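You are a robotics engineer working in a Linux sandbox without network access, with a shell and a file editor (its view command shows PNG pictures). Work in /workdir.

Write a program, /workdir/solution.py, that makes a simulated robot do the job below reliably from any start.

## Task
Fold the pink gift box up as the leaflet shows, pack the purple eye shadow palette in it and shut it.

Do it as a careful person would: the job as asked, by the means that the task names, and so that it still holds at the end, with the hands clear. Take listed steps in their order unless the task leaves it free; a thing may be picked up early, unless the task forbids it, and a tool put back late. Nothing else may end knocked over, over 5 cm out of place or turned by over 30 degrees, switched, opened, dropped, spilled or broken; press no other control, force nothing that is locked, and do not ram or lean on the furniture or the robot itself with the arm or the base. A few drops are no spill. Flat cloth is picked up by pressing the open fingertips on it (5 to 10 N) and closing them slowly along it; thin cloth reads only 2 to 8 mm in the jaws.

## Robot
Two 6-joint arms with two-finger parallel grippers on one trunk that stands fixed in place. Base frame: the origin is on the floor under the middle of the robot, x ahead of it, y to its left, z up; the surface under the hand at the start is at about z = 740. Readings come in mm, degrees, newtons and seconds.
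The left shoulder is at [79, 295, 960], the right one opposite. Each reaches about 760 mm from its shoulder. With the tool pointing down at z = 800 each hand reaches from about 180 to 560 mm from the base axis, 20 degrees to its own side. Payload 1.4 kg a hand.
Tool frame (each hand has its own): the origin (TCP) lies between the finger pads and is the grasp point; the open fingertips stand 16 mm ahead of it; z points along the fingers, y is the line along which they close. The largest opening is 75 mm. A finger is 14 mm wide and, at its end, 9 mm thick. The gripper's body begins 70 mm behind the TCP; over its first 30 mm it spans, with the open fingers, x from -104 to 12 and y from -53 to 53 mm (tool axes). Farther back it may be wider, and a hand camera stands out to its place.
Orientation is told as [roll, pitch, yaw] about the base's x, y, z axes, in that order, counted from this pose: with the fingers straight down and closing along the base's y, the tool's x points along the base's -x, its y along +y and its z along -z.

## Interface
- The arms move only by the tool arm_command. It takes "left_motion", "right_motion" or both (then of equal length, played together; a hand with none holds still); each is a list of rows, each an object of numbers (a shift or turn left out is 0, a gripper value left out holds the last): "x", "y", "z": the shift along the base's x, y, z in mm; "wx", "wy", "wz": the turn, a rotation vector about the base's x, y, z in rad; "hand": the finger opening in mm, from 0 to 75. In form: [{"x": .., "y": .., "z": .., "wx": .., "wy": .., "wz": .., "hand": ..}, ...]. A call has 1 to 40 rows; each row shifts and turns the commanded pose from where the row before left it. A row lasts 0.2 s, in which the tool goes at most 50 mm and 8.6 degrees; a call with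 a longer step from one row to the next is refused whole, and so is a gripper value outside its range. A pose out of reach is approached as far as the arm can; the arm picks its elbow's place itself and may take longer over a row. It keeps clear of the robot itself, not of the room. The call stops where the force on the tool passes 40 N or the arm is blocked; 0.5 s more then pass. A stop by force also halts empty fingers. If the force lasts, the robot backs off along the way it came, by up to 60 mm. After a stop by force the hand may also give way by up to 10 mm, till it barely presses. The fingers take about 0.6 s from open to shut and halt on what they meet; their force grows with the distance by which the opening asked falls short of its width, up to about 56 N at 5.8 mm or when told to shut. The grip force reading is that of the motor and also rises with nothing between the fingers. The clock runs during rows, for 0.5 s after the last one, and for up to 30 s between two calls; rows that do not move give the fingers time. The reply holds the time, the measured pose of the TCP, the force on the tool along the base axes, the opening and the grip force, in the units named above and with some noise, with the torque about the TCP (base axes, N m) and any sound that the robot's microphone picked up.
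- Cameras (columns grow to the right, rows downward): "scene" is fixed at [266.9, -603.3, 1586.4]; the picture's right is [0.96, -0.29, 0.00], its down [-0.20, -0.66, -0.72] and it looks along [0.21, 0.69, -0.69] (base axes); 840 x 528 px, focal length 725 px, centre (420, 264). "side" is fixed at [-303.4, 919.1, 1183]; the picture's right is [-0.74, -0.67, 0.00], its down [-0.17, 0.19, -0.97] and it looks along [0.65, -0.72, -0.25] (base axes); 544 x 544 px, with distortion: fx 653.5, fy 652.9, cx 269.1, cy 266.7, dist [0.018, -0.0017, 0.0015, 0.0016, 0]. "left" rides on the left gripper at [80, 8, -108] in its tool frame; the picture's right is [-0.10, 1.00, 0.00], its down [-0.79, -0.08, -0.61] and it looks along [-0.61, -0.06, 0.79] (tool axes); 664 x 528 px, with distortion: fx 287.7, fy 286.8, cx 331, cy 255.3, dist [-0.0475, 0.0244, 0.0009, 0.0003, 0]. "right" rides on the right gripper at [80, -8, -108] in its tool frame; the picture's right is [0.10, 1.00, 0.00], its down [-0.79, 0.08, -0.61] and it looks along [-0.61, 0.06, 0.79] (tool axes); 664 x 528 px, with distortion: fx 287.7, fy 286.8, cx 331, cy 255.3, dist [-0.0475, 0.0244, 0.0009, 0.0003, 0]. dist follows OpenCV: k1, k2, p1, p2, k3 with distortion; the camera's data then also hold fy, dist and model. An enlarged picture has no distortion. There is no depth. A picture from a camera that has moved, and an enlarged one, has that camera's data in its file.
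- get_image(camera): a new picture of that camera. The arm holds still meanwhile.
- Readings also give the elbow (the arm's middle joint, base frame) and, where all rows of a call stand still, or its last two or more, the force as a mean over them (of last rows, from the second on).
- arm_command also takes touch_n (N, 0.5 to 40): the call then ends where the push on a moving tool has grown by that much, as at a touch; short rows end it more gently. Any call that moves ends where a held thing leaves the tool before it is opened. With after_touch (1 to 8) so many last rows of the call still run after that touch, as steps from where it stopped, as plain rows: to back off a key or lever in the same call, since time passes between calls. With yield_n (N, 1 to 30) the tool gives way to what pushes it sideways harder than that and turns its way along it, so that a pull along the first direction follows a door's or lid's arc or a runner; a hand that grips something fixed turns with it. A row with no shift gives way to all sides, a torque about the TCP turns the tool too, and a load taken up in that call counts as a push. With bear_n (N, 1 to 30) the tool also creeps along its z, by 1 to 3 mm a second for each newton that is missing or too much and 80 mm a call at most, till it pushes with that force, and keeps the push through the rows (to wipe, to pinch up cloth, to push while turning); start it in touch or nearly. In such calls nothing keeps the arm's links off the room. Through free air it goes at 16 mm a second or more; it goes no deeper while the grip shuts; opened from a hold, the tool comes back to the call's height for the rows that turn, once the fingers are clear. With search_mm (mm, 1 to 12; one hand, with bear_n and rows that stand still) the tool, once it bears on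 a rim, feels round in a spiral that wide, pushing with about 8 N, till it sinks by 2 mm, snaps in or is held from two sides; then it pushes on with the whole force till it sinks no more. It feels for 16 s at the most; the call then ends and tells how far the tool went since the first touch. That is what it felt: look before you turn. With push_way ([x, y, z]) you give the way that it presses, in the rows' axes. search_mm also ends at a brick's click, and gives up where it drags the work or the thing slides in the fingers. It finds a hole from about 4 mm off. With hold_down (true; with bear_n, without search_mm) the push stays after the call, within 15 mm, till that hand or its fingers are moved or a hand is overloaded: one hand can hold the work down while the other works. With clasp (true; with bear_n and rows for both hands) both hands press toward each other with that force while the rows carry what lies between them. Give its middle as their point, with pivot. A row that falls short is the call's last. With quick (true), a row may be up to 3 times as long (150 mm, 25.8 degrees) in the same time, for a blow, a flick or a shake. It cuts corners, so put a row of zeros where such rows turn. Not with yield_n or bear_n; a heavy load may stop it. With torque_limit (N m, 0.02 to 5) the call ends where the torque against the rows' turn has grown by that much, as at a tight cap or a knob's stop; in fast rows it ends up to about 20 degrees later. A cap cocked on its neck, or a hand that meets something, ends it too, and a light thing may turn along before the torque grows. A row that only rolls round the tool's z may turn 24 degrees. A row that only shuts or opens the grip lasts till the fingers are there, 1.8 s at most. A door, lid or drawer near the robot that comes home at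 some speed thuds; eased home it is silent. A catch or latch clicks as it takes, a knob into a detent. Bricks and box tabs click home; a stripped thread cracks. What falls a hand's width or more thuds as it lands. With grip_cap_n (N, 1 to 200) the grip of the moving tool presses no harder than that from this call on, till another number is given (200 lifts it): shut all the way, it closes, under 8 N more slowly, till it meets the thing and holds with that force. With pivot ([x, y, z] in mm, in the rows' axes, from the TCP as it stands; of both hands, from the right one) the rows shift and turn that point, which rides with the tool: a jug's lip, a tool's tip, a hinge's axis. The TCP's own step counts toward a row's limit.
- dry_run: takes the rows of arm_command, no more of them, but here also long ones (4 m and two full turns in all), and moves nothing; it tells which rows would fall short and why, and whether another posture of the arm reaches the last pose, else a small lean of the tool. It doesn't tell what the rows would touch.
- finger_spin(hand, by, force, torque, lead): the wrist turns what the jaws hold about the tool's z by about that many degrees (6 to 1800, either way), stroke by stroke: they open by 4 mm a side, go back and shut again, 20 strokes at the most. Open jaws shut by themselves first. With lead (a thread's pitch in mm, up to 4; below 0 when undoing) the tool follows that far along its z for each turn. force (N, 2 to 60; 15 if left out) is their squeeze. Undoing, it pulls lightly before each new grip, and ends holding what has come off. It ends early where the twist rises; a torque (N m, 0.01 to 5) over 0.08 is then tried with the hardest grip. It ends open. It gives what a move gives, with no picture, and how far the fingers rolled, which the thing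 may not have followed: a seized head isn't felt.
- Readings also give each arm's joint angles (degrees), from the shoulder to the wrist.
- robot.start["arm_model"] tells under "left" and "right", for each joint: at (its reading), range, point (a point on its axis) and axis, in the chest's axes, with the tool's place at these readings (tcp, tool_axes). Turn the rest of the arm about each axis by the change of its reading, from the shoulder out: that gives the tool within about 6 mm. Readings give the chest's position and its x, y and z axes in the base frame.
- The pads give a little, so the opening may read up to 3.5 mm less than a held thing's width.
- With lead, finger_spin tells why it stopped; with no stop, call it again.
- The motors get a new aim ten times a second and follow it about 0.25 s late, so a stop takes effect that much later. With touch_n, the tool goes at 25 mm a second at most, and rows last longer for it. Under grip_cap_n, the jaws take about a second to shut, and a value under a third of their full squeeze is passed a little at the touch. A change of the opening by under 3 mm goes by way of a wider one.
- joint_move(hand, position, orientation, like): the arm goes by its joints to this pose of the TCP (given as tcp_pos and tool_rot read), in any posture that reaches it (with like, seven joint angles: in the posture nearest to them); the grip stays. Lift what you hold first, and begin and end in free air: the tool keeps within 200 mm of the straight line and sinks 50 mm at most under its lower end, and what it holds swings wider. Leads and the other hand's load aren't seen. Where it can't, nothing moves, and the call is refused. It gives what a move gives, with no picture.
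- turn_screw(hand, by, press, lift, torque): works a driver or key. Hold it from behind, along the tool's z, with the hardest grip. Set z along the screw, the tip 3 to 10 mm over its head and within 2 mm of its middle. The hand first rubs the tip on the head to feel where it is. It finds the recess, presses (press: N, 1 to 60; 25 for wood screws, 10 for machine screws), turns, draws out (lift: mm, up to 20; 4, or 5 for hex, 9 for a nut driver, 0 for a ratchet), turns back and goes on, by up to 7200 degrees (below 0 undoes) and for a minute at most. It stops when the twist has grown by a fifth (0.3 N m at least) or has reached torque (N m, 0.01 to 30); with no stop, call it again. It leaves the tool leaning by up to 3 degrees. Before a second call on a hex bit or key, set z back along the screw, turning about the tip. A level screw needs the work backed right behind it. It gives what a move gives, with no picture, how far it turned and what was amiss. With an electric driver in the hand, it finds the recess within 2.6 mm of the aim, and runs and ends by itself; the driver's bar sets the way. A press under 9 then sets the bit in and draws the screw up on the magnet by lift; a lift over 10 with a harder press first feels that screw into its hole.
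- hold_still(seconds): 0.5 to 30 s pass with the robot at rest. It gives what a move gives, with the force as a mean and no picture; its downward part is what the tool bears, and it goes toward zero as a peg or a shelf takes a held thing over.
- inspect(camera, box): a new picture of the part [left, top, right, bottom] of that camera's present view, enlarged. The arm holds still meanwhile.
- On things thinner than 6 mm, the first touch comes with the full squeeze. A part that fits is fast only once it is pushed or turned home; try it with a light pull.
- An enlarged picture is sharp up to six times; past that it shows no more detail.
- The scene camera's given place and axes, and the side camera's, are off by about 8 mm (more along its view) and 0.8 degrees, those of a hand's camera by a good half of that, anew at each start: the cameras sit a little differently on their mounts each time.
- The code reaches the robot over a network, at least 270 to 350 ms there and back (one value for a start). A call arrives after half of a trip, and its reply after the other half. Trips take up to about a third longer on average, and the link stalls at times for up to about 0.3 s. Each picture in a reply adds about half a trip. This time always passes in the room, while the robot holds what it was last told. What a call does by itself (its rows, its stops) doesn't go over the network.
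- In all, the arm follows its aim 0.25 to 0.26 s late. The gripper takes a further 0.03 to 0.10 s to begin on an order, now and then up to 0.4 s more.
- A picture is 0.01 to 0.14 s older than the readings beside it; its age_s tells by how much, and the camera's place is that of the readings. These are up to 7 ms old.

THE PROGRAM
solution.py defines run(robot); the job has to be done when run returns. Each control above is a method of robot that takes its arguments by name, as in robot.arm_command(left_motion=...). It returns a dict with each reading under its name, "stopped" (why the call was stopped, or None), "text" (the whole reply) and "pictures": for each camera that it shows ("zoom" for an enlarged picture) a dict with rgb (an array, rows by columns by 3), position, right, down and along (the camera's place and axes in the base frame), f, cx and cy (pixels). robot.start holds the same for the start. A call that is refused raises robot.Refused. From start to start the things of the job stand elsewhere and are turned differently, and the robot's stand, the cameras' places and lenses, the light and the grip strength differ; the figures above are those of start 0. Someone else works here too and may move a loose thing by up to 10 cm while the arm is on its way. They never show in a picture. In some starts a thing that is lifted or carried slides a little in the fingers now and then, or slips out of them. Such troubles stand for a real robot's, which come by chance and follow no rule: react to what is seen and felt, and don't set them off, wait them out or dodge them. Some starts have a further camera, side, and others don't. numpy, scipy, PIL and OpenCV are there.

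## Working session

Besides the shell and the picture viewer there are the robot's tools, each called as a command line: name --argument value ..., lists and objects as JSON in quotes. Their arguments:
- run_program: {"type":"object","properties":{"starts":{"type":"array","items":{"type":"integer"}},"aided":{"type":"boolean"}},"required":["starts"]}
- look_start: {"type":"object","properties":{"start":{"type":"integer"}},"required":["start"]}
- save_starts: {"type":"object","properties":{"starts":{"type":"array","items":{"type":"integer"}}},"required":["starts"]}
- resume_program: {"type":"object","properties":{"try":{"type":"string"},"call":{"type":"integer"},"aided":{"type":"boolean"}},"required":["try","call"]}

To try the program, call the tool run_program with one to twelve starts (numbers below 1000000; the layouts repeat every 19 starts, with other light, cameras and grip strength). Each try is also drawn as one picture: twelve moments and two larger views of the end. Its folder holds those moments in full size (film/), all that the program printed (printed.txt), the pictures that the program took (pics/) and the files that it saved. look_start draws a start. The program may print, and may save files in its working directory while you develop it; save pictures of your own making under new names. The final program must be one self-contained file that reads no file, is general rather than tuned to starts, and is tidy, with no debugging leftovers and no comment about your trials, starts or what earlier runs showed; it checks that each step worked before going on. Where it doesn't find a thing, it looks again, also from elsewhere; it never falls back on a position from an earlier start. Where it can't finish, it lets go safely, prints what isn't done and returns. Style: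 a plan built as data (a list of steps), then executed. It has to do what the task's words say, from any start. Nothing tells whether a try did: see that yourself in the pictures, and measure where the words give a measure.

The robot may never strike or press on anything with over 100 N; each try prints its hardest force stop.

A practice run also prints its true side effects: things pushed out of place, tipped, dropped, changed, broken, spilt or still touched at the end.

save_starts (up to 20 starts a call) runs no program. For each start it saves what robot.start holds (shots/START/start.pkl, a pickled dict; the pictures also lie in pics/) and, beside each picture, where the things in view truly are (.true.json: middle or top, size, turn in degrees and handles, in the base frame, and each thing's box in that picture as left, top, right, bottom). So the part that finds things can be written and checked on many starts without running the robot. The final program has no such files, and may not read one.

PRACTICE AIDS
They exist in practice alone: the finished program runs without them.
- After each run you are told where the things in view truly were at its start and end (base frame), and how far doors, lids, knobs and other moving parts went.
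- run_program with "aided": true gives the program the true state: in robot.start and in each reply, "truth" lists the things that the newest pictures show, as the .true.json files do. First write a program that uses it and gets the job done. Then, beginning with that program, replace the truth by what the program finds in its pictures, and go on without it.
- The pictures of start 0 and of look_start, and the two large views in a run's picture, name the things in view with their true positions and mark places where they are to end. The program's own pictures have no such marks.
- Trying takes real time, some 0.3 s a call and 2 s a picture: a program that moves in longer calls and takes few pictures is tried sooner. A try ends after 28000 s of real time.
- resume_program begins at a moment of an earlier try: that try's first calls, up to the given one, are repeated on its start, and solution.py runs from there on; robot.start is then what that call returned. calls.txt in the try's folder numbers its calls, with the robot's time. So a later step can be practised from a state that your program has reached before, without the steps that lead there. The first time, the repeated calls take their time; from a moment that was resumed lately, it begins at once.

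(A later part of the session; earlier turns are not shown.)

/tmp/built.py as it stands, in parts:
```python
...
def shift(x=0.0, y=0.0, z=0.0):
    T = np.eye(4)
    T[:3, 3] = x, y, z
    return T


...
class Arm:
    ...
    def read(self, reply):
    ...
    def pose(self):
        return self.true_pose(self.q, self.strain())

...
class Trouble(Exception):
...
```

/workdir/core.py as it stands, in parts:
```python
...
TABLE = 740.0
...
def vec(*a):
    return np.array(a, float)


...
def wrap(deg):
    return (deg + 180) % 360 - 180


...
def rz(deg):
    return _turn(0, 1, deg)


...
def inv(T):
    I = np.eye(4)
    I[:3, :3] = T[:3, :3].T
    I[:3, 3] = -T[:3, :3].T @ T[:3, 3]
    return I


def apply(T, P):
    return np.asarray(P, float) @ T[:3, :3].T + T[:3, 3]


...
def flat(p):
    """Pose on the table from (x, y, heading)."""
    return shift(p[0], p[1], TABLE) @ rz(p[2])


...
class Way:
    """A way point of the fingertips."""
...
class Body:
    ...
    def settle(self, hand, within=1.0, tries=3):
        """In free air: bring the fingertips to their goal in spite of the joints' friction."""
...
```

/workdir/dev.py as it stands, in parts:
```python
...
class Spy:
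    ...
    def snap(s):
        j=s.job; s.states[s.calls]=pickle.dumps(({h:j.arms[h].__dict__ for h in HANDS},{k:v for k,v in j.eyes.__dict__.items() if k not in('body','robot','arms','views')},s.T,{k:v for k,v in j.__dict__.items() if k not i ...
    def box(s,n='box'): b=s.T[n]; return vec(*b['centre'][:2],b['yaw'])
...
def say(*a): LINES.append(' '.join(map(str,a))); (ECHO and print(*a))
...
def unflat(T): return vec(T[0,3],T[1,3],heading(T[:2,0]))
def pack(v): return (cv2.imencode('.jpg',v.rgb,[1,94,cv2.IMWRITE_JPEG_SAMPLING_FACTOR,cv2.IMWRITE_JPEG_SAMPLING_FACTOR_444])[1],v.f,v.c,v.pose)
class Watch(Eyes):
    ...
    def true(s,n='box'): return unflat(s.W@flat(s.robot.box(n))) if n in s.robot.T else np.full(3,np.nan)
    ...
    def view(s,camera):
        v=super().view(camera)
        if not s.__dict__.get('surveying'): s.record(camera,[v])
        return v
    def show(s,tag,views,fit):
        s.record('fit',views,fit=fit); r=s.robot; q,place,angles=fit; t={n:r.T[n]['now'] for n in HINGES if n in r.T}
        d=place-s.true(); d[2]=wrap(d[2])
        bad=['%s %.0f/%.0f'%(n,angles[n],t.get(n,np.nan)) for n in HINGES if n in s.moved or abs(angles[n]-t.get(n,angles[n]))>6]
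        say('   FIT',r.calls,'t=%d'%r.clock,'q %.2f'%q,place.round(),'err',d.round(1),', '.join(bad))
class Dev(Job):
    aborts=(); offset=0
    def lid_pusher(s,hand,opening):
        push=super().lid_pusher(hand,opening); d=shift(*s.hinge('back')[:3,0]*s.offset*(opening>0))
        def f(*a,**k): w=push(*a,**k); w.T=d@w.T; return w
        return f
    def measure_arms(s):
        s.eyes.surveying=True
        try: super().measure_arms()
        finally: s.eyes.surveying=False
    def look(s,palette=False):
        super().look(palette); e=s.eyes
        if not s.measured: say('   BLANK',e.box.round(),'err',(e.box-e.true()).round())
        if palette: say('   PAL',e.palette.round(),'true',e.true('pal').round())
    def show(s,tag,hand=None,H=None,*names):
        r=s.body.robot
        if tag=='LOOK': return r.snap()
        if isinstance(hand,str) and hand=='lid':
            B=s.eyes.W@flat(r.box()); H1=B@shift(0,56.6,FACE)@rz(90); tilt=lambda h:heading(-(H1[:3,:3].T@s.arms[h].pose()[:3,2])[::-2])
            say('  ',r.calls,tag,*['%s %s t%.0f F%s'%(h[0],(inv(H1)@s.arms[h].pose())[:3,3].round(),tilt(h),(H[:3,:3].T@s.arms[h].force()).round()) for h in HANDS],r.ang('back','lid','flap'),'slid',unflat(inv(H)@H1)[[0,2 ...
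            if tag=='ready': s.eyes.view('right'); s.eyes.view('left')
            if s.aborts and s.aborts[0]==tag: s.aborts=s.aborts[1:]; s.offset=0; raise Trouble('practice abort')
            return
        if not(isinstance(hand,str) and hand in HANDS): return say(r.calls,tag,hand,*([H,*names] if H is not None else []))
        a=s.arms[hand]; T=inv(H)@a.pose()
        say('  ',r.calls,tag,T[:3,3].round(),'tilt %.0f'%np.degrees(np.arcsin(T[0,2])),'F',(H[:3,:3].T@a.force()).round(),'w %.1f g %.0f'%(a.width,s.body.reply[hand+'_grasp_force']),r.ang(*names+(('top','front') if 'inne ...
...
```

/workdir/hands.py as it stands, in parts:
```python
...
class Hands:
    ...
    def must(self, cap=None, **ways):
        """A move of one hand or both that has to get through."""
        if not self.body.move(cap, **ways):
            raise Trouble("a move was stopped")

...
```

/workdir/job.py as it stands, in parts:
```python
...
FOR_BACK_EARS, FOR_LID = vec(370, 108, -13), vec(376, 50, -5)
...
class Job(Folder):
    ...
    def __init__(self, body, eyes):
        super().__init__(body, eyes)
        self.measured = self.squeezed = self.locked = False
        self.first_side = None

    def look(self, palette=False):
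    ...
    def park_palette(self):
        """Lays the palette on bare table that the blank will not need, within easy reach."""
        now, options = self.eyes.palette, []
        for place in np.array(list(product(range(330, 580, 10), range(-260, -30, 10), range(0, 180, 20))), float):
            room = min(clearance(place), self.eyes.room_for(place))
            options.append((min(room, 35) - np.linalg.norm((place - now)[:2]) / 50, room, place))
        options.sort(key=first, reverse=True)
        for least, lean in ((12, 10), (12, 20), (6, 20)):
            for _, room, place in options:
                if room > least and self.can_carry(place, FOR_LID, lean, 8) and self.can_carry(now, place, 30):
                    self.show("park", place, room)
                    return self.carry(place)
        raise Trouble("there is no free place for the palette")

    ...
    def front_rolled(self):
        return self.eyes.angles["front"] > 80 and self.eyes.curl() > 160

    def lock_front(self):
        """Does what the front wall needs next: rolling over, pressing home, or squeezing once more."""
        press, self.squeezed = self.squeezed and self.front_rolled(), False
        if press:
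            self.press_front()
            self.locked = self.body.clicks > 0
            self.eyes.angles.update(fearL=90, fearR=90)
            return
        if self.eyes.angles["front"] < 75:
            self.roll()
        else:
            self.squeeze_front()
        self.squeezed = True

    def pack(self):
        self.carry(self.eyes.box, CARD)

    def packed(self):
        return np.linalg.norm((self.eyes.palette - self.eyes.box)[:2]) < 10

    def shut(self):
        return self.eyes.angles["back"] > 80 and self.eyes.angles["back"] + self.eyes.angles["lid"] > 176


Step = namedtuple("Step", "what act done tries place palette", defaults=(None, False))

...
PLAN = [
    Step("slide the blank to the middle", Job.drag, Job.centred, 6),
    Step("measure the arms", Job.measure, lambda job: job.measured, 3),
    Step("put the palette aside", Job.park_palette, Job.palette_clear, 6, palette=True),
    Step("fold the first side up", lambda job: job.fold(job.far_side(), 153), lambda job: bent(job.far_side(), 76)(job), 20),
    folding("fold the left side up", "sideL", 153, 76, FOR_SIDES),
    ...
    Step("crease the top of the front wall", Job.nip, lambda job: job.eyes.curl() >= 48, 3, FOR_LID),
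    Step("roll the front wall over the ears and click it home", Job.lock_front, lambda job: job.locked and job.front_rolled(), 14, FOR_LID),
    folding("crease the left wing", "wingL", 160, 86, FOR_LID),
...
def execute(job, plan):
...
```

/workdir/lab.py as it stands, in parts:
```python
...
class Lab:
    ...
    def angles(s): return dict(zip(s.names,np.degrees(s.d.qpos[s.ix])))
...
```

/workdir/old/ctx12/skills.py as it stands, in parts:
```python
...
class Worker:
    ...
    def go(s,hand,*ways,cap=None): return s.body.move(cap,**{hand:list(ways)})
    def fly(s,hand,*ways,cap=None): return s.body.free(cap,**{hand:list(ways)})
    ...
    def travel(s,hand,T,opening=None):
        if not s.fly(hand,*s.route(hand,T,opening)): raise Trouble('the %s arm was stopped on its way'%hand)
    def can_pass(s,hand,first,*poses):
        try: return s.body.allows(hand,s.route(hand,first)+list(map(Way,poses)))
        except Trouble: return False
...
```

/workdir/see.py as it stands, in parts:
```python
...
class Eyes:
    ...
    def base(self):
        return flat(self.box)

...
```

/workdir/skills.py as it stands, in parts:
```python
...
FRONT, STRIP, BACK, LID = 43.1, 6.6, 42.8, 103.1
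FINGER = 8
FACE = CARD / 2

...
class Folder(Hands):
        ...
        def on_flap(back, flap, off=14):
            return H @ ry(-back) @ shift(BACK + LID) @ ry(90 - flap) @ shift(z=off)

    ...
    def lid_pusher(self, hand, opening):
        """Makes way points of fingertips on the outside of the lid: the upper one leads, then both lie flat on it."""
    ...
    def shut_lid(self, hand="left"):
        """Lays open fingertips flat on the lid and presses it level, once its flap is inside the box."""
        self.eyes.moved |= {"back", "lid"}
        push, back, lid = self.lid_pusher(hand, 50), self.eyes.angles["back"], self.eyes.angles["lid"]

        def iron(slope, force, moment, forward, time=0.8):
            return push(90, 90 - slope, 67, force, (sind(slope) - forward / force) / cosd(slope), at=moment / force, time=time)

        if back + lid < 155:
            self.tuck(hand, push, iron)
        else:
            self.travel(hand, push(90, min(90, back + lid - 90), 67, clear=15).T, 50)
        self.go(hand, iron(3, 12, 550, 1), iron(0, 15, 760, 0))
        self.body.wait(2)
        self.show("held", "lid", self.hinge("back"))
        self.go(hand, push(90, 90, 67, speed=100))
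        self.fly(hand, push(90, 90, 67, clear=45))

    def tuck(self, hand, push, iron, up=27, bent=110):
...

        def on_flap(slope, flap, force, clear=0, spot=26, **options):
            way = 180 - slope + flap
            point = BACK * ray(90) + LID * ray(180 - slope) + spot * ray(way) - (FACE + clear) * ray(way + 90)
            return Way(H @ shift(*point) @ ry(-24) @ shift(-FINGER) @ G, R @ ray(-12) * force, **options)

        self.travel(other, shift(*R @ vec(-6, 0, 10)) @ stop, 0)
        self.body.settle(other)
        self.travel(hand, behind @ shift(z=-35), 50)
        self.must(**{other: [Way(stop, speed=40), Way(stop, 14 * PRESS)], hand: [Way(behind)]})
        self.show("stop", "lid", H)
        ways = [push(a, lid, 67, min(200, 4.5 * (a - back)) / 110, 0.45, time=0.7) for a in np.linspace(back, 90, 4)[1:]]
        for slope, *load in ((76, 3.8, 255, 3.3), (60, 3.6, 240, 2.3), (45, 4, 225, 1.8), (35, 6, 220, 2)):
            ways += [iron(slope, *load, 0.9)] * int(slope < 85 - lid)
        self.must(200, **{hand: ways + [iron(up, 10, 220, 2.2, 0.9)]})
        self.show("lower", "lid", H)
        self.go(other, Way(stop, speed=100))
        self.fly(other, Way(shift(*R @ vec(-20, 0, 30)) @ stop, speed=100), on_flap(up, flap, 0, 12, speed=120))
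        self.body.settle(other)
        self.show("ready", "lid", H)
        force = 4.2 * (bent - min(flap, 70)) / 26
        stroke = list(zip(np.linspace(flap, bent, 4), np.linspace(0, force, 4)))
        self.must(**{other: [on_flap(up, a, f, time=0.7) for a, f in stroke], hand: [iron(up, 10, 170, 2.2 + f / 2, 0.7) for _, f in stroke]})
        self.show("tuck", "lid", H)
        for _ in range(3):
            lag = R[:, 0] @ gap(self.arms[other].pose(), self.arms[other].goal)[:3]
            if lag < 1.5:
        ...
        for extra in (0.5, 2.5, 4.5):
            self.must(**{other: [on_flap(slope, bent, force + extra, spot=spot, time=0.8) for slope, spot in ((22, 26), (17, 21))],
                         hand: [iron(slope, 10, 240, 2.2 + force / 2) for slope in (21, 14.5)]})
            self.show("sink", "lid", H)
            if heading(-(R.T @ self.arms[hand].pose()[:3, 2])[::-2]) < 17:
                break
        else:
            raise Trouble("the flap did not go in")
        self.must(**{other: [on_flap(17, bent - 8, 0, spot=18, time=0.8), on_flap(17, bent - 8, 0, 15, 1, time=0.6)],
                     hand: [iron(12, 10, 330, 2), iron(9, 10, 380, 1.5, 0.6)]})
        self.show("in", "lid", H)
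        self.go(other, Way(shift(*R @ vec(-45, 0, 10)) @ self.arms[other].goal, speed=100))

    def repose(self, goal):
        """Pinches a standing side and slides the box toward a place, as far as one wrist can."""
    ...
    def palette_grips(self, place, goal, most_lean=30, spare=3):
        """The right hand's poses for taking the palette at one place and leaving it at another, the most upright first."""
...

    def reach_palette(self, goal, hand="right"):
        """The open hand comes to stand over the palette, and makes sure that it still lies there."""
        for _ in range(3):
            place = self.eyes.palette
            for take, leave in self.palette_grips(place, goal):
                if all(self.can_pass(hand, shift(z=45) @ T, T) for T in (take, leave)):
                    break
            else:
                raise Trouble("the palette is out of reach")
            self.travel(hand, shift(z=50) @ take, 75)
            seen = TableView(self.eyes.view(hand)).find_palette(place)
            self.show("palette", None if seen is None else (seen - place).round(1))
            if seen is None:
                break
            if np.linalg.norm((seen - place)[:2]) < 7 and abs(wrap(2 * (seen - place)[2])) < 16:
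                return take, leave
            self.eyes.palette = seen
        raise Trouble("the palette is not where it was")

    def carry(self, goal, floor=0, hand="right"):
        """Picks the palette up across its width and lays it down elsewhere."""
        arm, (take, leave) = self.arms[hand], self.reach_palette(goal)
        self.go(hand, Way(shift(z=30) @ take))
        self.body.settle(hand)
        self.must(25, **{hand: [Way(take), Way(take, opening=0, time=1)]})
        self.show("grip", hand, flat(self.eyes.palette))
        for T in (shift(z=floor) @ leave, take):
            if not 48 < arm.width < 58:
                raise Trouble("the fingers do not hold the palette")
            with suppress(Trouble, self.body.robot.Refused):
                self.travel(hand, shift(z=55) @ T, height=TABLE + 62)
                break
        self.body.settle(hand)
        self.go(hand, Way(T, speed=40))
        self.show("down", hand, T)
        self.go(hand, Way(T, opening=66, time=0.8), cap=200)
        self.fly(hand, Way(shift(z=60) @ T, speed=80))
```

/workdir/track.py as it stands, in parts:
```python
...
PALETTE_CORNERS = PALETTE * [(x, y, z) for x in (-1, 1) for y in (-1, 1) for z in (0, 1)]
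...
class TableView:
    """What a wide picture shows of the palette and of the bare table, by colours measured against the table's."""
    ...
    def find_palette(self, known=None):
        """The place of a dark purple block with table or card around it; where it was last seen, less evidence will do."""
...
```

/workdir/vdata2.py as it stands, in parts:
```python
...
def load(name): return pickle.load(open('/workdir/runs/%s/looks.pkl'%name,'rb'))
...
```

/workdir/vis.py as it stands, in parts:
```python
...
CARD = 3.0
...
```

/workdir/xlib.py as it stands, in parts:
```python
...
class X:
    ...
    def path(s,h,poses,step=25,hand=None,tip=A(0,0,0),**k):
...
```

```bash
cd /workdir; for s in 108 116 117 118 119 120; do head -1 runs/054_start$s/say.txt; grep -A32 -m1 "step shut the lid" runs/054_start$s/say.txt | grep -v " stop \|step" | cut -c1-190 | sed 's/  */ /g; s/\. / /g; s/\.\]/]/g'; done
```

```text
EXP 0 ()
 480 lower l [-26 -4 57] t27 F[ -3 0 -10] r [-117 -3 6] t-45 F[ 1 -0 -16] back=90.6 lid=63.1 flap=54.0 slid [-3 -1] z 741.0 pal [-1 1]
 485 ready l [-27 -4 57] t27 F[ -3 0 -10] r [-125 -3 88] t-24 F[-0 0 0] back=90.6 lid=63.1 flap=52.8 slid [-3 -1] z 741.0 pal [-1 1]
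 488 tuck l [-27 -3 57] t27 F[-7 -0 -7] r [-92 -4 66] t-26 F[ 8 -0 -3] back=90.4 lid=63.3 flap=139.3 slid [-3 -1] z 741.0 pal [-1 1]
 489 sink l [-28 -3 52] t14 F[ -8 0 -10] r [-97 -5 44] t-25 F[ 8 0 -1] back=88.4 lid=77.2 flap=129.0 slid [-3 -1] z 741.0 pal [-1 1]
 490 in l [-26 -4 49] t9 F[ -1 0 -11] r [-113 -3 70] t-24 F[-0 0 1] back=86.3 lid=85.5 flap=91.2 slid [-9 -1] z 741.0 pal [-1 1]
 493 held l [-26 -6 44] t-1 F[ 1 0 -17] r [-158 -4 81] t-24 F[-0 0 0] back=87.1 lid=94.4 flap=85.1 slid [-9 -1] z 741.0 pal [-1 1]
 FIT 499 t=1422 q 0.97 [380 41 -5] err [ 1.7 -0.7 0.4] back 86/87, lid 95/94, flap 53/85
EXP 12 ('ready',)
 505 lower l [-16 -0 46] t27 F[-0 1 -6] r [-115 -6 6] t-46 F[ 2 -1 -16] back=90.6 lid=70.1 flap=55.3 slid [-3 0] z 741.0 pal [-3 2]
 510 ready l [-16 1 45] t26 F[-0 1 -5] r [-128 -3 87] t-24 F[ 1 0 -2] back=90.6 lid=72.2 flap=55.3 slid [-1 0] z 741.0 pal [-4 2]
512 TROUBLE practice abort
 FIT 520 t=1494 q 0.97 [375 28 1] err [0.7 1 0.3] back 50/51, lid 42/41
 527 lower l [-31 0 59] t28 F[ -2 0 -10] r [-118 -6 6] t-46 F[ 2 -0 -16] back=90.6 lid=61.9 flap=65.4 slid [-1 -0] z 741.0 pal [-3 2]
 532 ready l [-31 0 59] t27 F[ -2 -0 -10] r [-125 -4 85] t-24 F[ 1 0 -1] back=90.6 lid=62.4 flap=65.4 slid [-1 -0] z 741.0 pal [-3 2]
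 535 tuck l [-30 1 59] t28 F[-6 -0 -8] r [-88 -5 63] t-27 F[ 6 0 -2] back=90.6 lid=62.0 flap=141.8 slid [-2 -0] z 741.0 pal [-3 3]
 536 sink l [-33 1 53] t16 F[ -6 -0 -11] r [-95 -6 45] t-26 F[ 6 0 -1] back=90.6 lid=72.9 flap=132.7 slid [-2 -0] z 741.0 pal [-3 3]
 537 in l [-29 -2 51] t13 F[ 1 -0 -10] r [-105 -7 66] t-23 F[-0 0 1] back=85.8 lid=82.0 flap=92.1 slid [-19 -1] z 741.0 pal [-3 2]
 540 held l [-28 -2 46] t2 F[ 3 -0 -15] r [-148 -8 78] t-24 F[ 0 0 -1] back=87.0 lid=93.2 flap=86.2 slid [-18 -1] z 743.0 pal [-4 3]
 FIT 546 t=1557 q 0.95 [374 14 0] err [ 0.8 -0.4 0.8] back 86/87, lid 92/91, flap 59/88
EXP 0 ('ready',)
 446 lower l [-26 -3 56] t26 F[-3 0 -9] r [-117 -6 6] t-45 F[ 1 1 -15] back=90.6 lid=63.7 flap=58.4 slid [-2 0] z 741.0 pal [5 4]
 451 ready l [-26 -2 56] t26 F[-3 0 -9] r [-134 -4 81] t-22 F[ 3 1 -0] back=90.6 lid=63.5 flap=34.0 slid [-2 0] z 741.0 pal [5 3]
453 TROUBLE practice abort
 FIT 461 t=1316 q 0.97 [379 12 -3] err [ 0.5 3 -0.2] back 52/66, lid 35/36
 468 lower l [-30 -1 59] t27 F[ -3 -0 -11] r [-118 -5 6] t-45 F[ 1 1 -16] back=90.6 lid=62.6 flap=53.2 slid [-2 0] z 741.0 pal [6 4]
 473 ready l [-29 0 59] t27 F[ -3 -0 -11] r [-132 -4 83] t-22 F[3 1 1] back=90.6 lid=62.6 flap=30.6 slid [-3 0] z 741.0 pal [5 4]
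 476 tuck l [-28 1 60] t29 F[-6 -0 -8] r [-92 -3 53] t-24 F[ 8 1 -0] back=89.1 lid=61.5 flap=126.5 slid [-11 0] z 741.0 pal [5 4]
 477 sink l [-25 2 58] t16 F[ -8 -0 -13] r [-95 -4 39] t-23 F[8 0 1] back=84.6 lid=74.6 flap=119.7 slid [-11 0] z 741.0 pal [5 4]
 478 in l [-25 -1 50] t12 F[ 0 -0 -11] r [-103 -3 66] t-23 F[-0 0 2] back=85.9 lid=83.2 flap=91.9 slid [-22 0] z 741.0 pal [5 2]
 481 held l [-25 -3 46] t1 F[ 2 -0 -16] r [-144 -4 78] t-24 F[-1 0 2] back=86.9 lid=92.6 flap=86.7 slid [-21 0] z 741.0 pal [5 2]
 FIT 487 t=1378 q 0.95 [377 -8 -3] err [ 0.2 -0.5 -0.4] back 87/87, lid 93/93, flap 53/87
EXP 0 ('tuck',)
 462 lower l [-25 1 56] t27 F[-3 -0 -9] r [-117 -0 6] t-45 F[ 0 -0 -15] back=90.6 lid=62.8 flap=55.5 slid [-3 -1] z 741.0 pal [-4 2]
 467 ready l [-26 1 57] t27 F[-3 -0 -9] r [-125 1 84] t-24 F[-1 0 2] back=90.6 lid=62.9 flap=55.5 slid [-3 -1] z 741.0 pal [-4 2]
 470 tuck l [-26 2 57] t27 F[-8 -1 -7] r [-89 0 63] t-27 F[ 6 -0 -0] back=90.6 lid=62.6 flap=141.2 slid [-3 -1] z 741.0 pal [-4 2]
470 TROUBLE practice abort
 FIT 478 t=1399 q 0.97 [371 47 1] err [0.8 2.5 0.7] back 53/50, lid 33/36
 485 lower l [-29 1 59] t27 F[-2 -1 -9] r [-117 -0 6] t-46 F[ 1 -0 -16] back=90.6 lid=62.3 flap=42.0 slid [-4 -1] z 741.0 pal [-3 4]
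 490 ready l [-29 1 59] t27 F[-2 -1 -9] r [-130 -0 89] t-23 F[1 0 1] back=90.5 lid=62.3 flap=18.5 slid [-4 -1] z 741.0 pal [-3 4]
 493 tuck l [-25 2 62] t29 F[-7 -1 -7] r [-86 2 54] t-25 F[8 0 1] back=86.6 lid=62.4 flap=130.0 slid [-13 0] z 741.0 pal [-4 3]
 494 sink l [-26 3 57] t17 F[ -9 -1 -11] r [-90 1 37] t-25 F[8 1 2] back=84.6 lid=74.7 flap=131.0 slid [-12 0] z 741.0 pal [-4 3]
 495 in l [-26 -2 51] t12 F[ -0 -1 -11] r [-104 2 65] t-23 F[-2 0 4] back=85.8 lid=82.4 flap=92.0 slid [-21 0] z 741.0 pal [-3 -1]
 498 held l [-27 -2 45] t2 F[ 2 -1 -15] r [-148 4 78] t-24 F[-1 0 3] back=86.9 lid=92.2 flap=87.1 slid [-20 0] z 741.0 pal [-4 -1]
 FIT 504 t=1464 q 0.98 [372 31 2] err [1.1 1.4 0.6] back 87/87, lid 93/92, flap 48/87
EXP 12 ('tuck',)
 483 lower l [-17 -2 49] t27 F[-0 0 -6] r [-118 -2 6] t-45 F[ 2 0 -16] back=90.5 lid=66.6 flap=56.3 slid [-4 0] z 741.0 pal [-0 1]
 487 ready l [-17 -2 48] t27 F[-0 0 -6] r [-125 -1 85] t-24 F[ 0 0 -0] back=90.6 lid=67.5 flap=56.3 slid [-3 0] z 741.0 pal [1 1]
 490 tuck l [-20 -0 46] t26 F[-6 0 -3] r [-104 -2 65] t-26 F[ 9 0 -4] back=85.3 lid=79.4 flap=60.2 slid [5 1] z 741.0 pal [1 2]
490 TROUBLE practice abort
 FIT 498 t=1422 q 0.97 [384 77 -2] err [ 0.1 1.4 -0.4] back 51/52, lid 46/45
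 503 lower l [-27 -1 58] t27 F[-2 0 -9] r [-118 -2 6] t-45 F[ 1 0 -16] back=87.4 lid=65.4 flap=60.3 slid [-3 0] z 741.0 pal [1 2]
 506 ready l [-28 -1 58] t27 F[-2 0 -9] r [-124 0 85] t-24 F[ 0 0 -0] back=87.5 lid=65.1 flap=60.3 slid [-3 0] z 741.0 pal [1 2]
 509 tuck l [-28 -0 59] t28 F[-6 -0 -6] r [-86 -0 64] t-27 F[ 7 -0 -2] back=87.5 lid=65.0 flap=141.5 slid [-3 0] z 741.0 pal [1 2]
 510 sink l [-31 1 53] t16 F[ -7 -0 -10] r [-94 0 44] t-26 F[ 7 -0 -1] back=87.2 lid=77.0 flap=131.8 slid [-3 0] z 741.0 pal [-0 2]
 511 in l [-26 -2 53] t14 F[ 1 -0 -11] r [-97 -2 50] t-23 F[-3 1 6] back=85.6 lid=81.2 flap=124.2 slid [-27 -1] z 744.0 pal [1 2]
 514 held l [-18 -4 40] t3 F[ 2 0 -14] r [-142 -2 82] t-24 F[-0 0 -0] back=87.3 lid=96.4 flap=83.1 slid [-25 1] z 741.0 pal [ 0 -5]
 FIT 520 t=1482 q 0.98 [382 54 -0] err [ 0.2 1.5 -0.1] back 89/87, lid 94/96, flap 57/83
EXP -8 ()
 528 lower l [-24 -1 53] t25 F[ -4 0 -10] r [-117 -5 6] t-45 F[ 0 0 -15] back=90.6 lid=66.5 flap=51.7 slid [-3 -0] z 741.0 pal [-2 1]
 533 ready l [-24 0 54] t25 F[ -4 -0 -10] r [-122 2 89] t-24 F[0 0 0] back=90.6 lid=66.4 flap=44.3 slid [-4 -0] z 741.0 pal [-3 1]
 536 tuck l [-24 1 53] t24 F[-9 -0 -6] r [-96 -1 67] t-25 F[11 -0 -5] back=89.4 lid=67.8 flap=135.0 slid [-4 -0] z 741.0 pal [-3 -0]
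 537 sink l [-23 2 48] t13 F[-10 0 -10] r [-100 -1 47] t-24 F[ 9 -0 -2] back=86.5 lid=82.2 flap=125.6 slid [-4 -0] z 741.0 pal [-3 -0]
 538 in l [-26 -2 46] t8 F[ -2 -0 -10] r [-110 -3 69] t-24 F[-0 0 0] back=90.3 lid=83.8 flap=95.0 slid [-13 -0] z 741.0 pal [-2 -0]
 541 held l [-24 -3 42] t-2 F[ 0 0 -15] r [-155 -3 79] t-24 F[-0 0 1] back=87.6 lid=96.1 flap=83.5 slid [-13 -0] z 741.0 pal [-2 -0]
 FIT 547 t=1543 q 0.95 [388 36 -4] err [ 0.4 -0.6 0 ] back 85/87, lid 97/96, flap 52/83
```

```bash
cd /workdir; python - <<'E'
import pickle,glob
for d in sorted(glob.glob('/workdir/runs/054_*')+glob.glob('/workdir/runs/050_*')):
    L=pickle.load(open(d+'/log.pkl','rb'))
    print(d[-12:],[(k,r.get('heard'),a.get('top'),a.get('inner')) for k,(n,r,a) in L.items() if r.get('heard') or 'click' in r['text']])
E
cat > /tmp/fr2.py <<'E'
import sys,re,glob
for d in sorted(sum((glob.glob('/workdir/runs/%s_*'%r) for r in sys.argv[1:]),[])):
    t=open(d+'/say.txt').read()
    p=re.findall(r'press \[.*?\] tilt.*?inner=([\d.]+) top=([\d.]+)',t)
    b=re.findall(r'bent \d+ .*?inner=([-\d.]+) top=([\d.]+)',t)
    print(d[-12:],'nip',b,'press',p[:3],'rolls',t.count('step roll the'))
E
python /tmp/fr2.py 047 050 054
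```

```text
/050_start58 [(348, 'click, click', 87.8, 91.3)]
/050_start60 [(336, 'click, click', 88.5, 90.5)]
/050_start62 [(328, 'click, click', 80.3, 100.2)]
/050_start64 [(312, 'click, click', 80.6, 99.8)]
/050_start65 []
/050_start67 [(354, 'click, click', 88.9, 90.1)]
/050_start68 [(279, 'click, click', 80.4, 98.5)]
/050_start70 [(310, 'click, click', 80.5, 99.8)]
/050_start71 [(426, 'click, click', 88.2, 90.8)]
/050_start72 [(312, 'click, click', 81.5, 97.4)]
/050_start74 [(351, 'click, click', 87.4, 91.6)]
/050_start75 [(306, 'click, click', 89.3, 89.8)]
054_start103 [(383, 'click, click', 89.1, 90.0)]
054_start108 [(315, 'click, click', 90.1, 89.0)]
054_start114 []
054_start116 [(326, 'click, click', 81.0, 99.5)]
054_start117 [(298, 'click, click', 85.3, 93.7)]
054_start118 [(313, 'click, click', 90.1, 89.0)]
054_start119 [(314, 'click, click', 81.2, 99.4)]
054_start120 [(380, 'click, click', 87.5, 91.5)]
/047_start38 nip [('2.1', '101.2')] press [('89.4', '89.7')] rolls 2
/047_start39 nip [] press [] rolls 0
/047_start40 nip [('12.7', '88.5')] press [('89.4', '89.7')] rolls 2
/047_start42 nip [('12.8', '88.9')] press [('89.7', '89.3')] rolls 2
/047_start44 nip [('8.0', '93.5')] press [('91.1', '87.9')] rolls 2
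/047_start47 nip [('9.8', '99.7')] press [('89.9', '89.2')] rolls 2
/047_start50 nip [('9.6', '100.4')] press [('88.7', '90.3')] rolls 2
/047_start54 nip [('5.3', '96.8')] press [('89.7', '89.4')] rolls 2
/050_start58 nip [('9.4', '92.7')] press [('91.3', '87.8')] rolls 2
/050_start60 nip [('12.2', '89.0')] press [('90.5', '88.5')] rolls 2
/050_start62 nip [('10.0', '96.6')] press [('90.6', '88.5')] rolls 2
/050_start64 nip [('10.9', '91.0'), ('27.9', '88.7')] press [('89.8', '89.2')] rolls 2
/050_start65 nip [('41.6', '70.4')] press [] rolls 14
/050_start67 nip [('5.3', '98.1')] press [('90.1', '88.9')] rolls 2
/050_start68 nip [('8.1', '94.1')] press [('88.9', '90.2')] rolls 2
/050_start70 nip [('6.1', '95.4')] press [('88.9', '90.1')] rolls 2
/050_start71 nip [('11.9', '90.1')] press [('104.3', '71.5'), ('100.2', '72.7'), ('106.8', '70.8')] rolls 8
/050_start72 nip [('3.0', '99.3')] press [('89.0', '90.0')] rolls 2
/050_start74 nip [('10.8', '91.1')] press [('91.6', '87.4')] rolls 2
/050_start75 nip [('11.2', '92.3')] press [('89.8', '89.3')] rolls 2
054_start103 nip [('7.5', '95.4')] press [('90.0', '89.1')] rolls 2
054_start108 nip [('7.5', '94.7')] press [('89.0', '90.1')] rolls 2
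054_start114 nip [('7.9', '94.2')] press [('89.1', '89.9'), ('88.7', '90.4'), ('88.4', '90.7')] rolls 14
054_start116 nip [('9.6', '93.3')] press [('90.2', '88.8')] rolls 2
054_start117 nip [('9.6', '92.6')] press [('93.7', '85.3')] rolls 2
054_start118 nip [('3.4', '100.8')] press [('89.0', '90.1')] rolls 2
054_start119 nip [('4.5', '98.0')] press [('90.1', '88.9')] rolls 2
054_start120 nip [('11.7', '98.6')] press [('103.7', '71.5'), ('91.5', '87.5')] rolls 4
```

```bash
cd /workdir; python - <<'E'
def sub(f,a,b):
    s=open(f).read(); assert s.count(a)==1,(f,a,s.count(a)); open(f,'w').write(s.replace(a,b))
sub('skills.py','FINGER = 8\n','FINGER, SPREAD = 8, 44\n')
sub('skills.py','self.lid_pusher(hand, 50)','self.lid_pusher(hand, SPREAD)')
sub('skills.py','67, clear=15).T, 50)','67, clear=15).T, SPREAD)')
sub('skills.py','self.travel(hand, behind @ shift(z=-35), 50)','self.travel(hand, behind @ shift(z=-35), SPREAD)')
sub('skills.py','''        self.go(other, Way(stop, speed=100))
        self.fly(other, Way(shift(*R @ vec(-20, 0, 30)) @ stop, speed=100), on_flap(up, flap, 0, 12, speed=120))
''','''        if (inv(H) @ self.arms[hand].pose())[2, 3] < 51:
            raise Trouble("a fingertip slid off the lid")
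        self.go(other, Way(stop, speed=100))
        ready = on_flap(up, flap, 0, 12)
        around = shift(*R @ vec(-35, 0, 25)) @ stop, shift(*R @ vec(-28, 0, 12)) @ ready.T
        self.fly(other, *[Way(T, speed=120) for T in around], ready)
''')
sub('skills.py','''        self.must(**{other: [on_flap(17, bent - 8, 0, spot=18, time=0.8), on_flap(17, bent - 8, 0, 15, 1, time=0.6)],
                     hand: [iron(12, 10, 330, 2), iron(9, 10, 380, 1.5, 0.6)]})
''','''        out = [on_flap(17, bent, force, spot=9, time=0.8), on_flap(17, bent - 8, 0, spot=9, time=0.8), on_flap(17, bent - 8, 0, 15, 1, time=0.6)]
        self.must(**{other: out, hand: [iron(13, 10, 280, 2.2 + force / 2), iron(11, 10, 330, 2), iron(9, 10, 380, 1.5, 0.6)]})
''')
sub('job.py','''        self.measured = self.squeezed = self.locked = False
        self.first_side = None
''','''        self.measured = self.squeezed = False
        self.first_side, self.presses = None, 0
''')
sub('job.py','''    def lock_front(self):''','''    def front_locked(self):
        """The tabs were heard to click home or, as a click can go unheard, were squeezed and pressed many times over."""
        return self.front_rolled() and not self.squeezed and self.presses >= (1 if self.body.clicks else 6)

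    def lock_front(self):''')
sub('job.py','''            self.locked = self.body.clicks > 0
''','''            self.presses += 1
''')
sub('job.py','lambda job: job.locked and job.front_rolled(), 14, FOR_LID)','Job.front_locked, 18, FOR_LID)')
sub('dev.py','''            if tag=='ready': s.eyes.view('right'); s.eyes.view('left')
''','')
E
for f in $(grep -l "do not hold the palette\|not where it was" runs/04[67]_*/say.txt runs/05[04]_*/say.txt); do echo $f; grep -h "PAL\|palette\|grip\|down\| park" $f | cut -c1-130 | head -24; done | head -120
```

```text
runs/047_start39/say.txt
   PAL [619. -94.  16.] true [ 617.  -96. -170.]
86 step put the palette aside
86 park [550. -90. 100.] 40.787598
90 palette None
90 TROUBLE the palette is not where it was
   PAL [618. -94.  14.] true [ 617.  -96. -170.]
96 step put the palette aside
96 park [550. -90. 100.] 40.787598
100 palette None
100 TROUBLE the palette is not where it was
   PAL [618. -94.  14.] true [ 617.  -96. -170.]
106 step put the palette aside
106 park [550. -90. 100.] 40.787598
110 palette None
110 TROUBLE the palette is not where it was
   PAL [615. -94.  10.] true [ 617.  -96. -170.]
116 step put the palette aside
116 park [550. -90. 100.] 42.3628
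120 palette None
120 TROUBLE the palette is not where it was
   PAL [616. -92.  10.] true [ 617.  -96. -170.]
126 step put the palette aside
126 park [550. -90. 100.] 42.3628
130 palette None
runs/047_start42/say.txt
   PAL [ 426. -168.  122.] true [ 425. -172.  121.]
   PAL [ 427. -168.  122.] true [ 425. -172.  121.]
466 step pack the palette
470 palette [-4. -2. -1.]
   475 grip [1. 4. 1.] tilt -0 F [0. 0. 1.] w 52.9 g 26 
476 TROUBLE the fingers do not hold the palette
   PAL [ 418. -165.  135.] true [ 415. -170.  138.]
482 step pack the palette
486 palette [-2. -7.  2.]
490 palette [-2.   2.   0.5]
   495 grip [0. 1. 3.] tilt -0 F [-0. -0. -1.] w 53.2 g 26 
   500 down [-0.  1.  1.] tilt 0 F [0. 0. 2.] w 53.2 g 26 
   PAL [380.  44.  -4.] true [385.  42.  -3.]
runs/047_start50/say.txt
   PAL [543. -68. 160.] true [540. -72. -16.]
   PAL [543. -68. 164.] true [540. -72. -16.]
477 step pack the palette
481 palette [-1. -6.  0.]
   483 grip [0. 0. 5.] tilt -20 F [0. 0. 0.] w 53.2 g 23 
484 TROUBLE the fingers do not hold the palette
   PAL [527. -43. 174.] true [523. -48.  -9.]
490 step pack the palette
494 palette [-1. -5. -4.]
   499 grip [-0.  0.  5.] tilt -20 F [ 0.  0. -0.] w 53.4 g 22 
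   502 down [ 1. -1.  1.] tilt -0 F [0. 0. 0.] w 53.4 g 22 
   PAL [367.  47.  -4.] true [364.  47.  -5.]
```

```bash
cd /workdir; sed -n 95,208p track.py
```

```text
    if "lid" in moved:
        choose_pair(lambda back, lid: {"back": back, "lid": lid}, product(range(0, 97, 6), range(0, 97, 8)))
    for name in sorted(HINGES, key=lambda n: n not in moved):
        if name == "inner":
            choose([curled(curl) for curl in range(0, 185, 3)])
        elif name != "top":
            choose([{name: a} for a in range(LEAST_ANGLE, MOST_ANGLE, 3 if name in moved else 6)])
    return angles


def refine(views, place, angles, moved):
    """Fits the place, and the angles of the creases that have been bent, to the pictures' edges."""
    eyes = [inv(view.pose) for view in views]
    loose = [name for name in HINGES if name != "top" and (name in moved or angles[name])]

    def state(x):
        return place + x[:3], {**angles, **{name: angles[name] + change for name, change in zip(loose, x[3:])}}

    def model(x):
        shifted, turned = state(x)
        F, nods = flat(shifted) @ frames(turned), x[3 + len(loose):].reshape(-1, 2)
        return [twist(np.r_[0, 0, 0, nod, 0]) @ eye @ F for eye, nod in zip(eyes, nods)]

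    spread = np.r_[4, 4, 2, [3 if name in moved else 1.5 for name in loose], [0.05] * 2 * len(views)]
    return state(fit(views, model, spread, (7, 4, 3))[0])


def silhouette(view, outlines):
    """The pixels that convex pieces cover, given by their corners in the base frame."""
    drawn = np.zeros(view.pink.shape, np.uint8)
    for corners in np.clip(view.project(apply(inv(view.pose), outlines)), -9999, 9999):
        cv2.fillConvexPoly(drawn, cv2.convexHull(np.int32(corners * 16)), 1, shift=4)
    return drawn


def agreement(views, place, angles):
    """The share of the box's drawing and of the pink around it in which the two agree."""
    F, both, either = flat(place) @ frames(angles), 0, 1
    for view in views:
        drawn = silhouette(view, ((CORNERS + (0, 0, CARD / 2, 0)) @ F.transpose(0, 2, 1))[..., :3])
        near = cv2.dilate(drawn, np.ones((int(view.f[0] / 10),) * 2))
        both += ((view.pink > 0.5) & (drawn > 0)).sum()
        either += np.where(drawn, np.abs(view.pink) > 0.5, (view.pink > 0.5) & (near > 0)).sum()
    return both / either


def track(views, place, expected, moved):
    """How well the box can be fitted to the pictures from a guess, with its place and angles."""
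    angles = expected
    for _ in range(3):
        place = slide(views, place, angles)[1]
        before, angles = angles, swing(views, place, angles, expected, moved)
        if max(abs(angles[name] - before[name]) for name in HINGES) < 10:
            break
    place, angles = refine(views, place, angles, moved)
    return agreement(views, place, angles), place, angles


def align(view, place, spread, reaches):
    """The correction of a camera's pose that a picture of the flat blank asks for, with its covariance."""
    F = inv(view.pose) @ flat(place) @ frames({})
    x, covariance, miss = fit([view], lambda x: [inv(twist(x)) @ F], np.repeat(spread, 3), reaches, inner=False)
    good = len(miss) > 50 and np.mean(np.minimum(miss ** 2, 4)) < 0.5
    return (twist(x), covariance) if good else (None, None)


class TableView:
    """What a wide picture shows of the palette and of the bare table, by colours measured against the table's."""

    def __init__(self, view):
        self.view = view
        plans = [from_above(view, layer) for layer in (view.magenta, view.warmth, view.light, view.peak)]
        (left, right), (low, high) = (np.reshape(WORKPLACE, (2, 2)) - AREA[:2]).T // CELL
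        magenta, warmth, light, peak = (plan[low:high, left:right] for plan in plans)
        table = (magenta < 0.1) & (warmth > 0.05) & (peak > 70)
        self.sees_table = table.sum() > 50
        usual = [np.median(layer[table]) if self.sees_table else 0 for layer in (magenta, warmth, light)]
        magenta, warmth, light = view.magenta - usual[0], view.warmth - usual[1], view.light - usual[2]
        self.purple = ramp(magenta, 0.12, 0.25) * ramp(warmth, 0.1, 0.02) * ramp(warmth, -0.34, -0.27)
        self.purple *= ramp(light + 2 * warmth, -0.6, -0.8) * ramp(light, -0.25, -0.45) * ramp(view.peak, 15, 30)
        wood = (np.abs(magenta) < 0.1) & (np.abs(warmth) < 0.11)
        self.ground = (wood & (np.abs(light) < 0.6)) | ((view.pink > 0) & (light > -0.5))
        self.shadow = wood & (light > -1.3) & (light < 0)
        self.coloured = (magenta > 0.1) & (view.peak > 50)

    def covered(self, place, floor=0):
        return silhouette(self.view, [apply(flat(place) @ shift(z=floor), PALETTE_CORNERS)])

    def find_palette(self, known=None):
        """The place of a dark purple block with table or card around it; where it was last seen, less evidence will do."""
        plan, found = from_above(self.view, self.purple - 0.5 * self.ground, TABLE + PALETTE[2]), []
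        for yaw in range(0, 180, 10):
            score, middle = summit(match(plan, apply(rz(yaw), [PALETTE_CORNERS[[0, 2, 6, 4]]])[..., :2], 20))
            found.append((score, vec(*middle, yaw)))
        mask = cv2.GaussianBlur(self.purple, (0, 0), 1) - 0.3
        place = climb(lambda p: mask[self.covered(p) > 0].sum(), max(found, key=first)[1], (6, 3, 1))[1]
        inside = self.covered(place)
        if not self.sees_table or inside.sum() < 200:
            return None
        around = cv2.dilate(inside, np.ones((int(np.sqrt(inside.sum()) / 2) + 3,) * 2)) > inside
        least = 0.25 if known is not None and np.linalg.norm((place - known)[:2]) < 20 else 0.42
        return place if self.purple[inside > 0].mean() > least and (self.ground | self.shadow)[around].mean() > 0.5 else None

    def palette_share(self, place):
        """How much of a palette that lay in the box at this place shows purple."""
        inside = self.covered(place, CARD) > 0
        return self.purple[inside].sum() / max(1, inside.sum())

    def room(self, palette):
        """Plans of the distance to anything but bare table, and to anything beyond the workplace that may be tall."""
        bare = self.ground | (cv2.dilate(self.covered(palette), np.ones((15, 15))) > 0)
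        free, low = (cv2.medianBlur(np.uint8(from_above(self.view, mask) > 0.5), 5) for mask in (bare, bare | self.coloured))
        low[:, :int(CENTRE[0] + 100 - AREA[0]) // CELL] = 1
        return [CELL * cv2.distanceTransform(plan, cv2.DIST_L2, 5) for plan in (free, low)]
```

```bash
cd /workdir; grep -n "PALETTE\b.*=\|def rim_of" -A3 vis.py track.py | head -20; python - <<'E'
def sub(f,a,b):
    s=open(f).read(); assert s.count(a)==1,(f,a,s.count(a)); open(f,'w').write(s.replace(a,b))
s=open('skills.py').read(); i=s.index('    def reach_palette(')
s=s[:i]+'''    def reach_palette(self, goal, hand="right"):
        """The open hand comes to stand over the palette and looks at it; returns the poses for taking and leaving it."""
        for _ in range(3):
            place = self.eyes.palette
            for take, leave in self.palette_grips(place, goal):
                if all(self.can_pass(hand, shift(z=45) @ T, T) for T in (take, leave)):
                    break
            else:
                raise Trouble("the palette is out of reach")
            self.travel(hand, shift(z=50) @ take, 75)
            seen = TableView(self.eyes.view(hand)).find_palette(place)
            self.show("palette", None if seen is None else (seen - place).round(1))
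            if seen is None:
                break
            moved, self.eyes.palette = vec(*(seen - place)[:2], wrap(2 * (seen - place)[2]) / 2), seen
            if np.linalg.norm(moved[:2]) < 9 and abs(moved[2]) < 8:
                return flat(place + moved) @ inv(flat(place)) @ take, leave
        raise Trouble("the palette is not where it was")

    def carry(self, take, leave, opening=75, hand="right"):
        """Picks the palette up across its width and lays it down elsewhere, or back if the way is barred."""
        arm = self.arms[hand]
        self.go(hand, Way(shift(z=30) @ take, opening=opening))
        self.body.settle(hand)
        self.must(25, **{hand: [Way(take), Way(take, opening=0, time=1)]})
        self.show("grip", hand, flat(self.eyes.palette))
        for T in (leave, take):
            if not 48 < arm.width < 58:
                raise Trouble("the fingers do not hold the palette")
            with suppress(Trouble, self.body.robot.Refused):
                self.travel(hand, shift(z=55) @ T, height=TABLE + 62)
                break
        self.body.settle(hand)
        self.go(hand, Way(T, speed=40))
        self.show("down", hand, T)
        self.go(hand, Way(T, opening=66, time=0.8), cap=200)
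        self.fly(hand, Way(shift(z=60) @ T, speed=80))
        self.show("left")
'''
open('skills.py','w').write(s)
sub('job.py','return self.carry(place)','return self.carry(*self.reach_palette(place))')
sub('job.py','''    def pack(self):
        self.carry(self.eyes.box, CARD)

    def packed(self):
        return np.linalg.norm((self.eyes.palette - self.eyes.box)[:2]) < 10
''','''    def pack(self):
        """Lays the palette in the middle of the box, unless it has slipped in and lies clear of the wings and the flap."""
        self.laid, (take, leave) = False, self.reach_palette(self.eyes.box)
        x, y, _ = apply(inv(self.eyes.base()) @ flat(self.eyes.palette), PALETTE_CORNERS).T
        if np.abs(x).max() > 67 or y.min() < -40 or y.max() > 54:
            self.carry(take, shift(z=CARD) @ leave, 66 if np.hypot(x.mean(), y.mean()) < 50 else 75)
        self.laid = True

    def packed(self):
        return self.laid and np.linalg.norm((self.eyes.palette - self.eyes.box)[:2]) < 10
''')
sub('job.py','self.measured = self.squeezed = False','self.measured = self.squeezed = self.laid = False')
sub('dev.py','''    aborts=(); offset=0
''','''    aborts=(); offset=0; drops=()
    def travel(s,hand,T,opening=None,height=None):
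        if height and s.drops and s.eyes.angles['back']>10:
            d,s.drops=s.drops[0],s.drops[1:]; B=s.eyes.base()
            super().travel(hand,B@shift(d[0],d[1])@rz(d[2])@inv(B)@T,opening,height)
            s.go(hand,Way(s.arms[hand].goal,opening=66,time=.6),cap=200); s.go(hand,Way(shift(z=30)@s.arms[hand].goal)); s.go(hand,Way(s.arms[hand].goal,opening=0,time=.8))
            r=s.body.robot; say('DROP',d,'->',unflat(inv(flat(r.box()))@flat(r.box('pal'))).round(),r.T['pal']['centre'][2]); raise Trouble('drop')
        super().travel(hand,T,opening,height)
''')
sub('dev.py','''        if tag=='LOOK': return r.snap()
''','''        if tag=='LOOK': return r.snap()
        if tag=='left':
            seen=TableView(s.eyes.view('right')).find_palette(s.eyes.box); return say('   LEFT',r.calls,None if seen is None else seen.round(),'true',s.eyes.true('pal').round(),r.T['pal']['centre'][2])
''')
sub('dev.py',"""'true',e.true('pal').round())""","""'true',e.true('pal').round(),s.body.robot.T.get('pal',{}).get('centre',[0]*3)[2])""")
E
cat > stub.py <<'E'
import sys; sys.path.insert(0,'/workdir')
from dev import *
EXP={(373,186):[(5,-7,4)],(454,136):[(0,-19,0)],(517,168):[(10,-42,10)],(536,79):[(38,-10,0)],(532,152):[(15,-68,20)],(420,82):[(20,-25,15)]}
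@session
def run(job):
    job.drops=EXP.get(tuple(int(v) for v in job.body.robot.box()[:2]),())
    say('EXP',job.drops)
    execute(job,PLAN)
E
cp stub.py solution.py; python -c "import solution"; python -m pyflakes core.py 2>/dev/null
```

```text
track.py:5:PALETTE = vec(48, 27, 18)
track.py-6-PALETTE_CORNERS = PALETTE * [(x, y, z) for x in (-1, 1) for y in (-1, 1) for z in (0, 1)]
track.py-7-
track.py-8-
--
track.py:16:def rim_of(place, half):
track.py-17-    """Points around a rectangle that lies at a place."""
track.py-18-    return apply(flat(place), [(x * half[0], y * half[1], 0) for x, y in product((-1, 0, 1), repeat=2)])[:, :2]
track.py-19-
```

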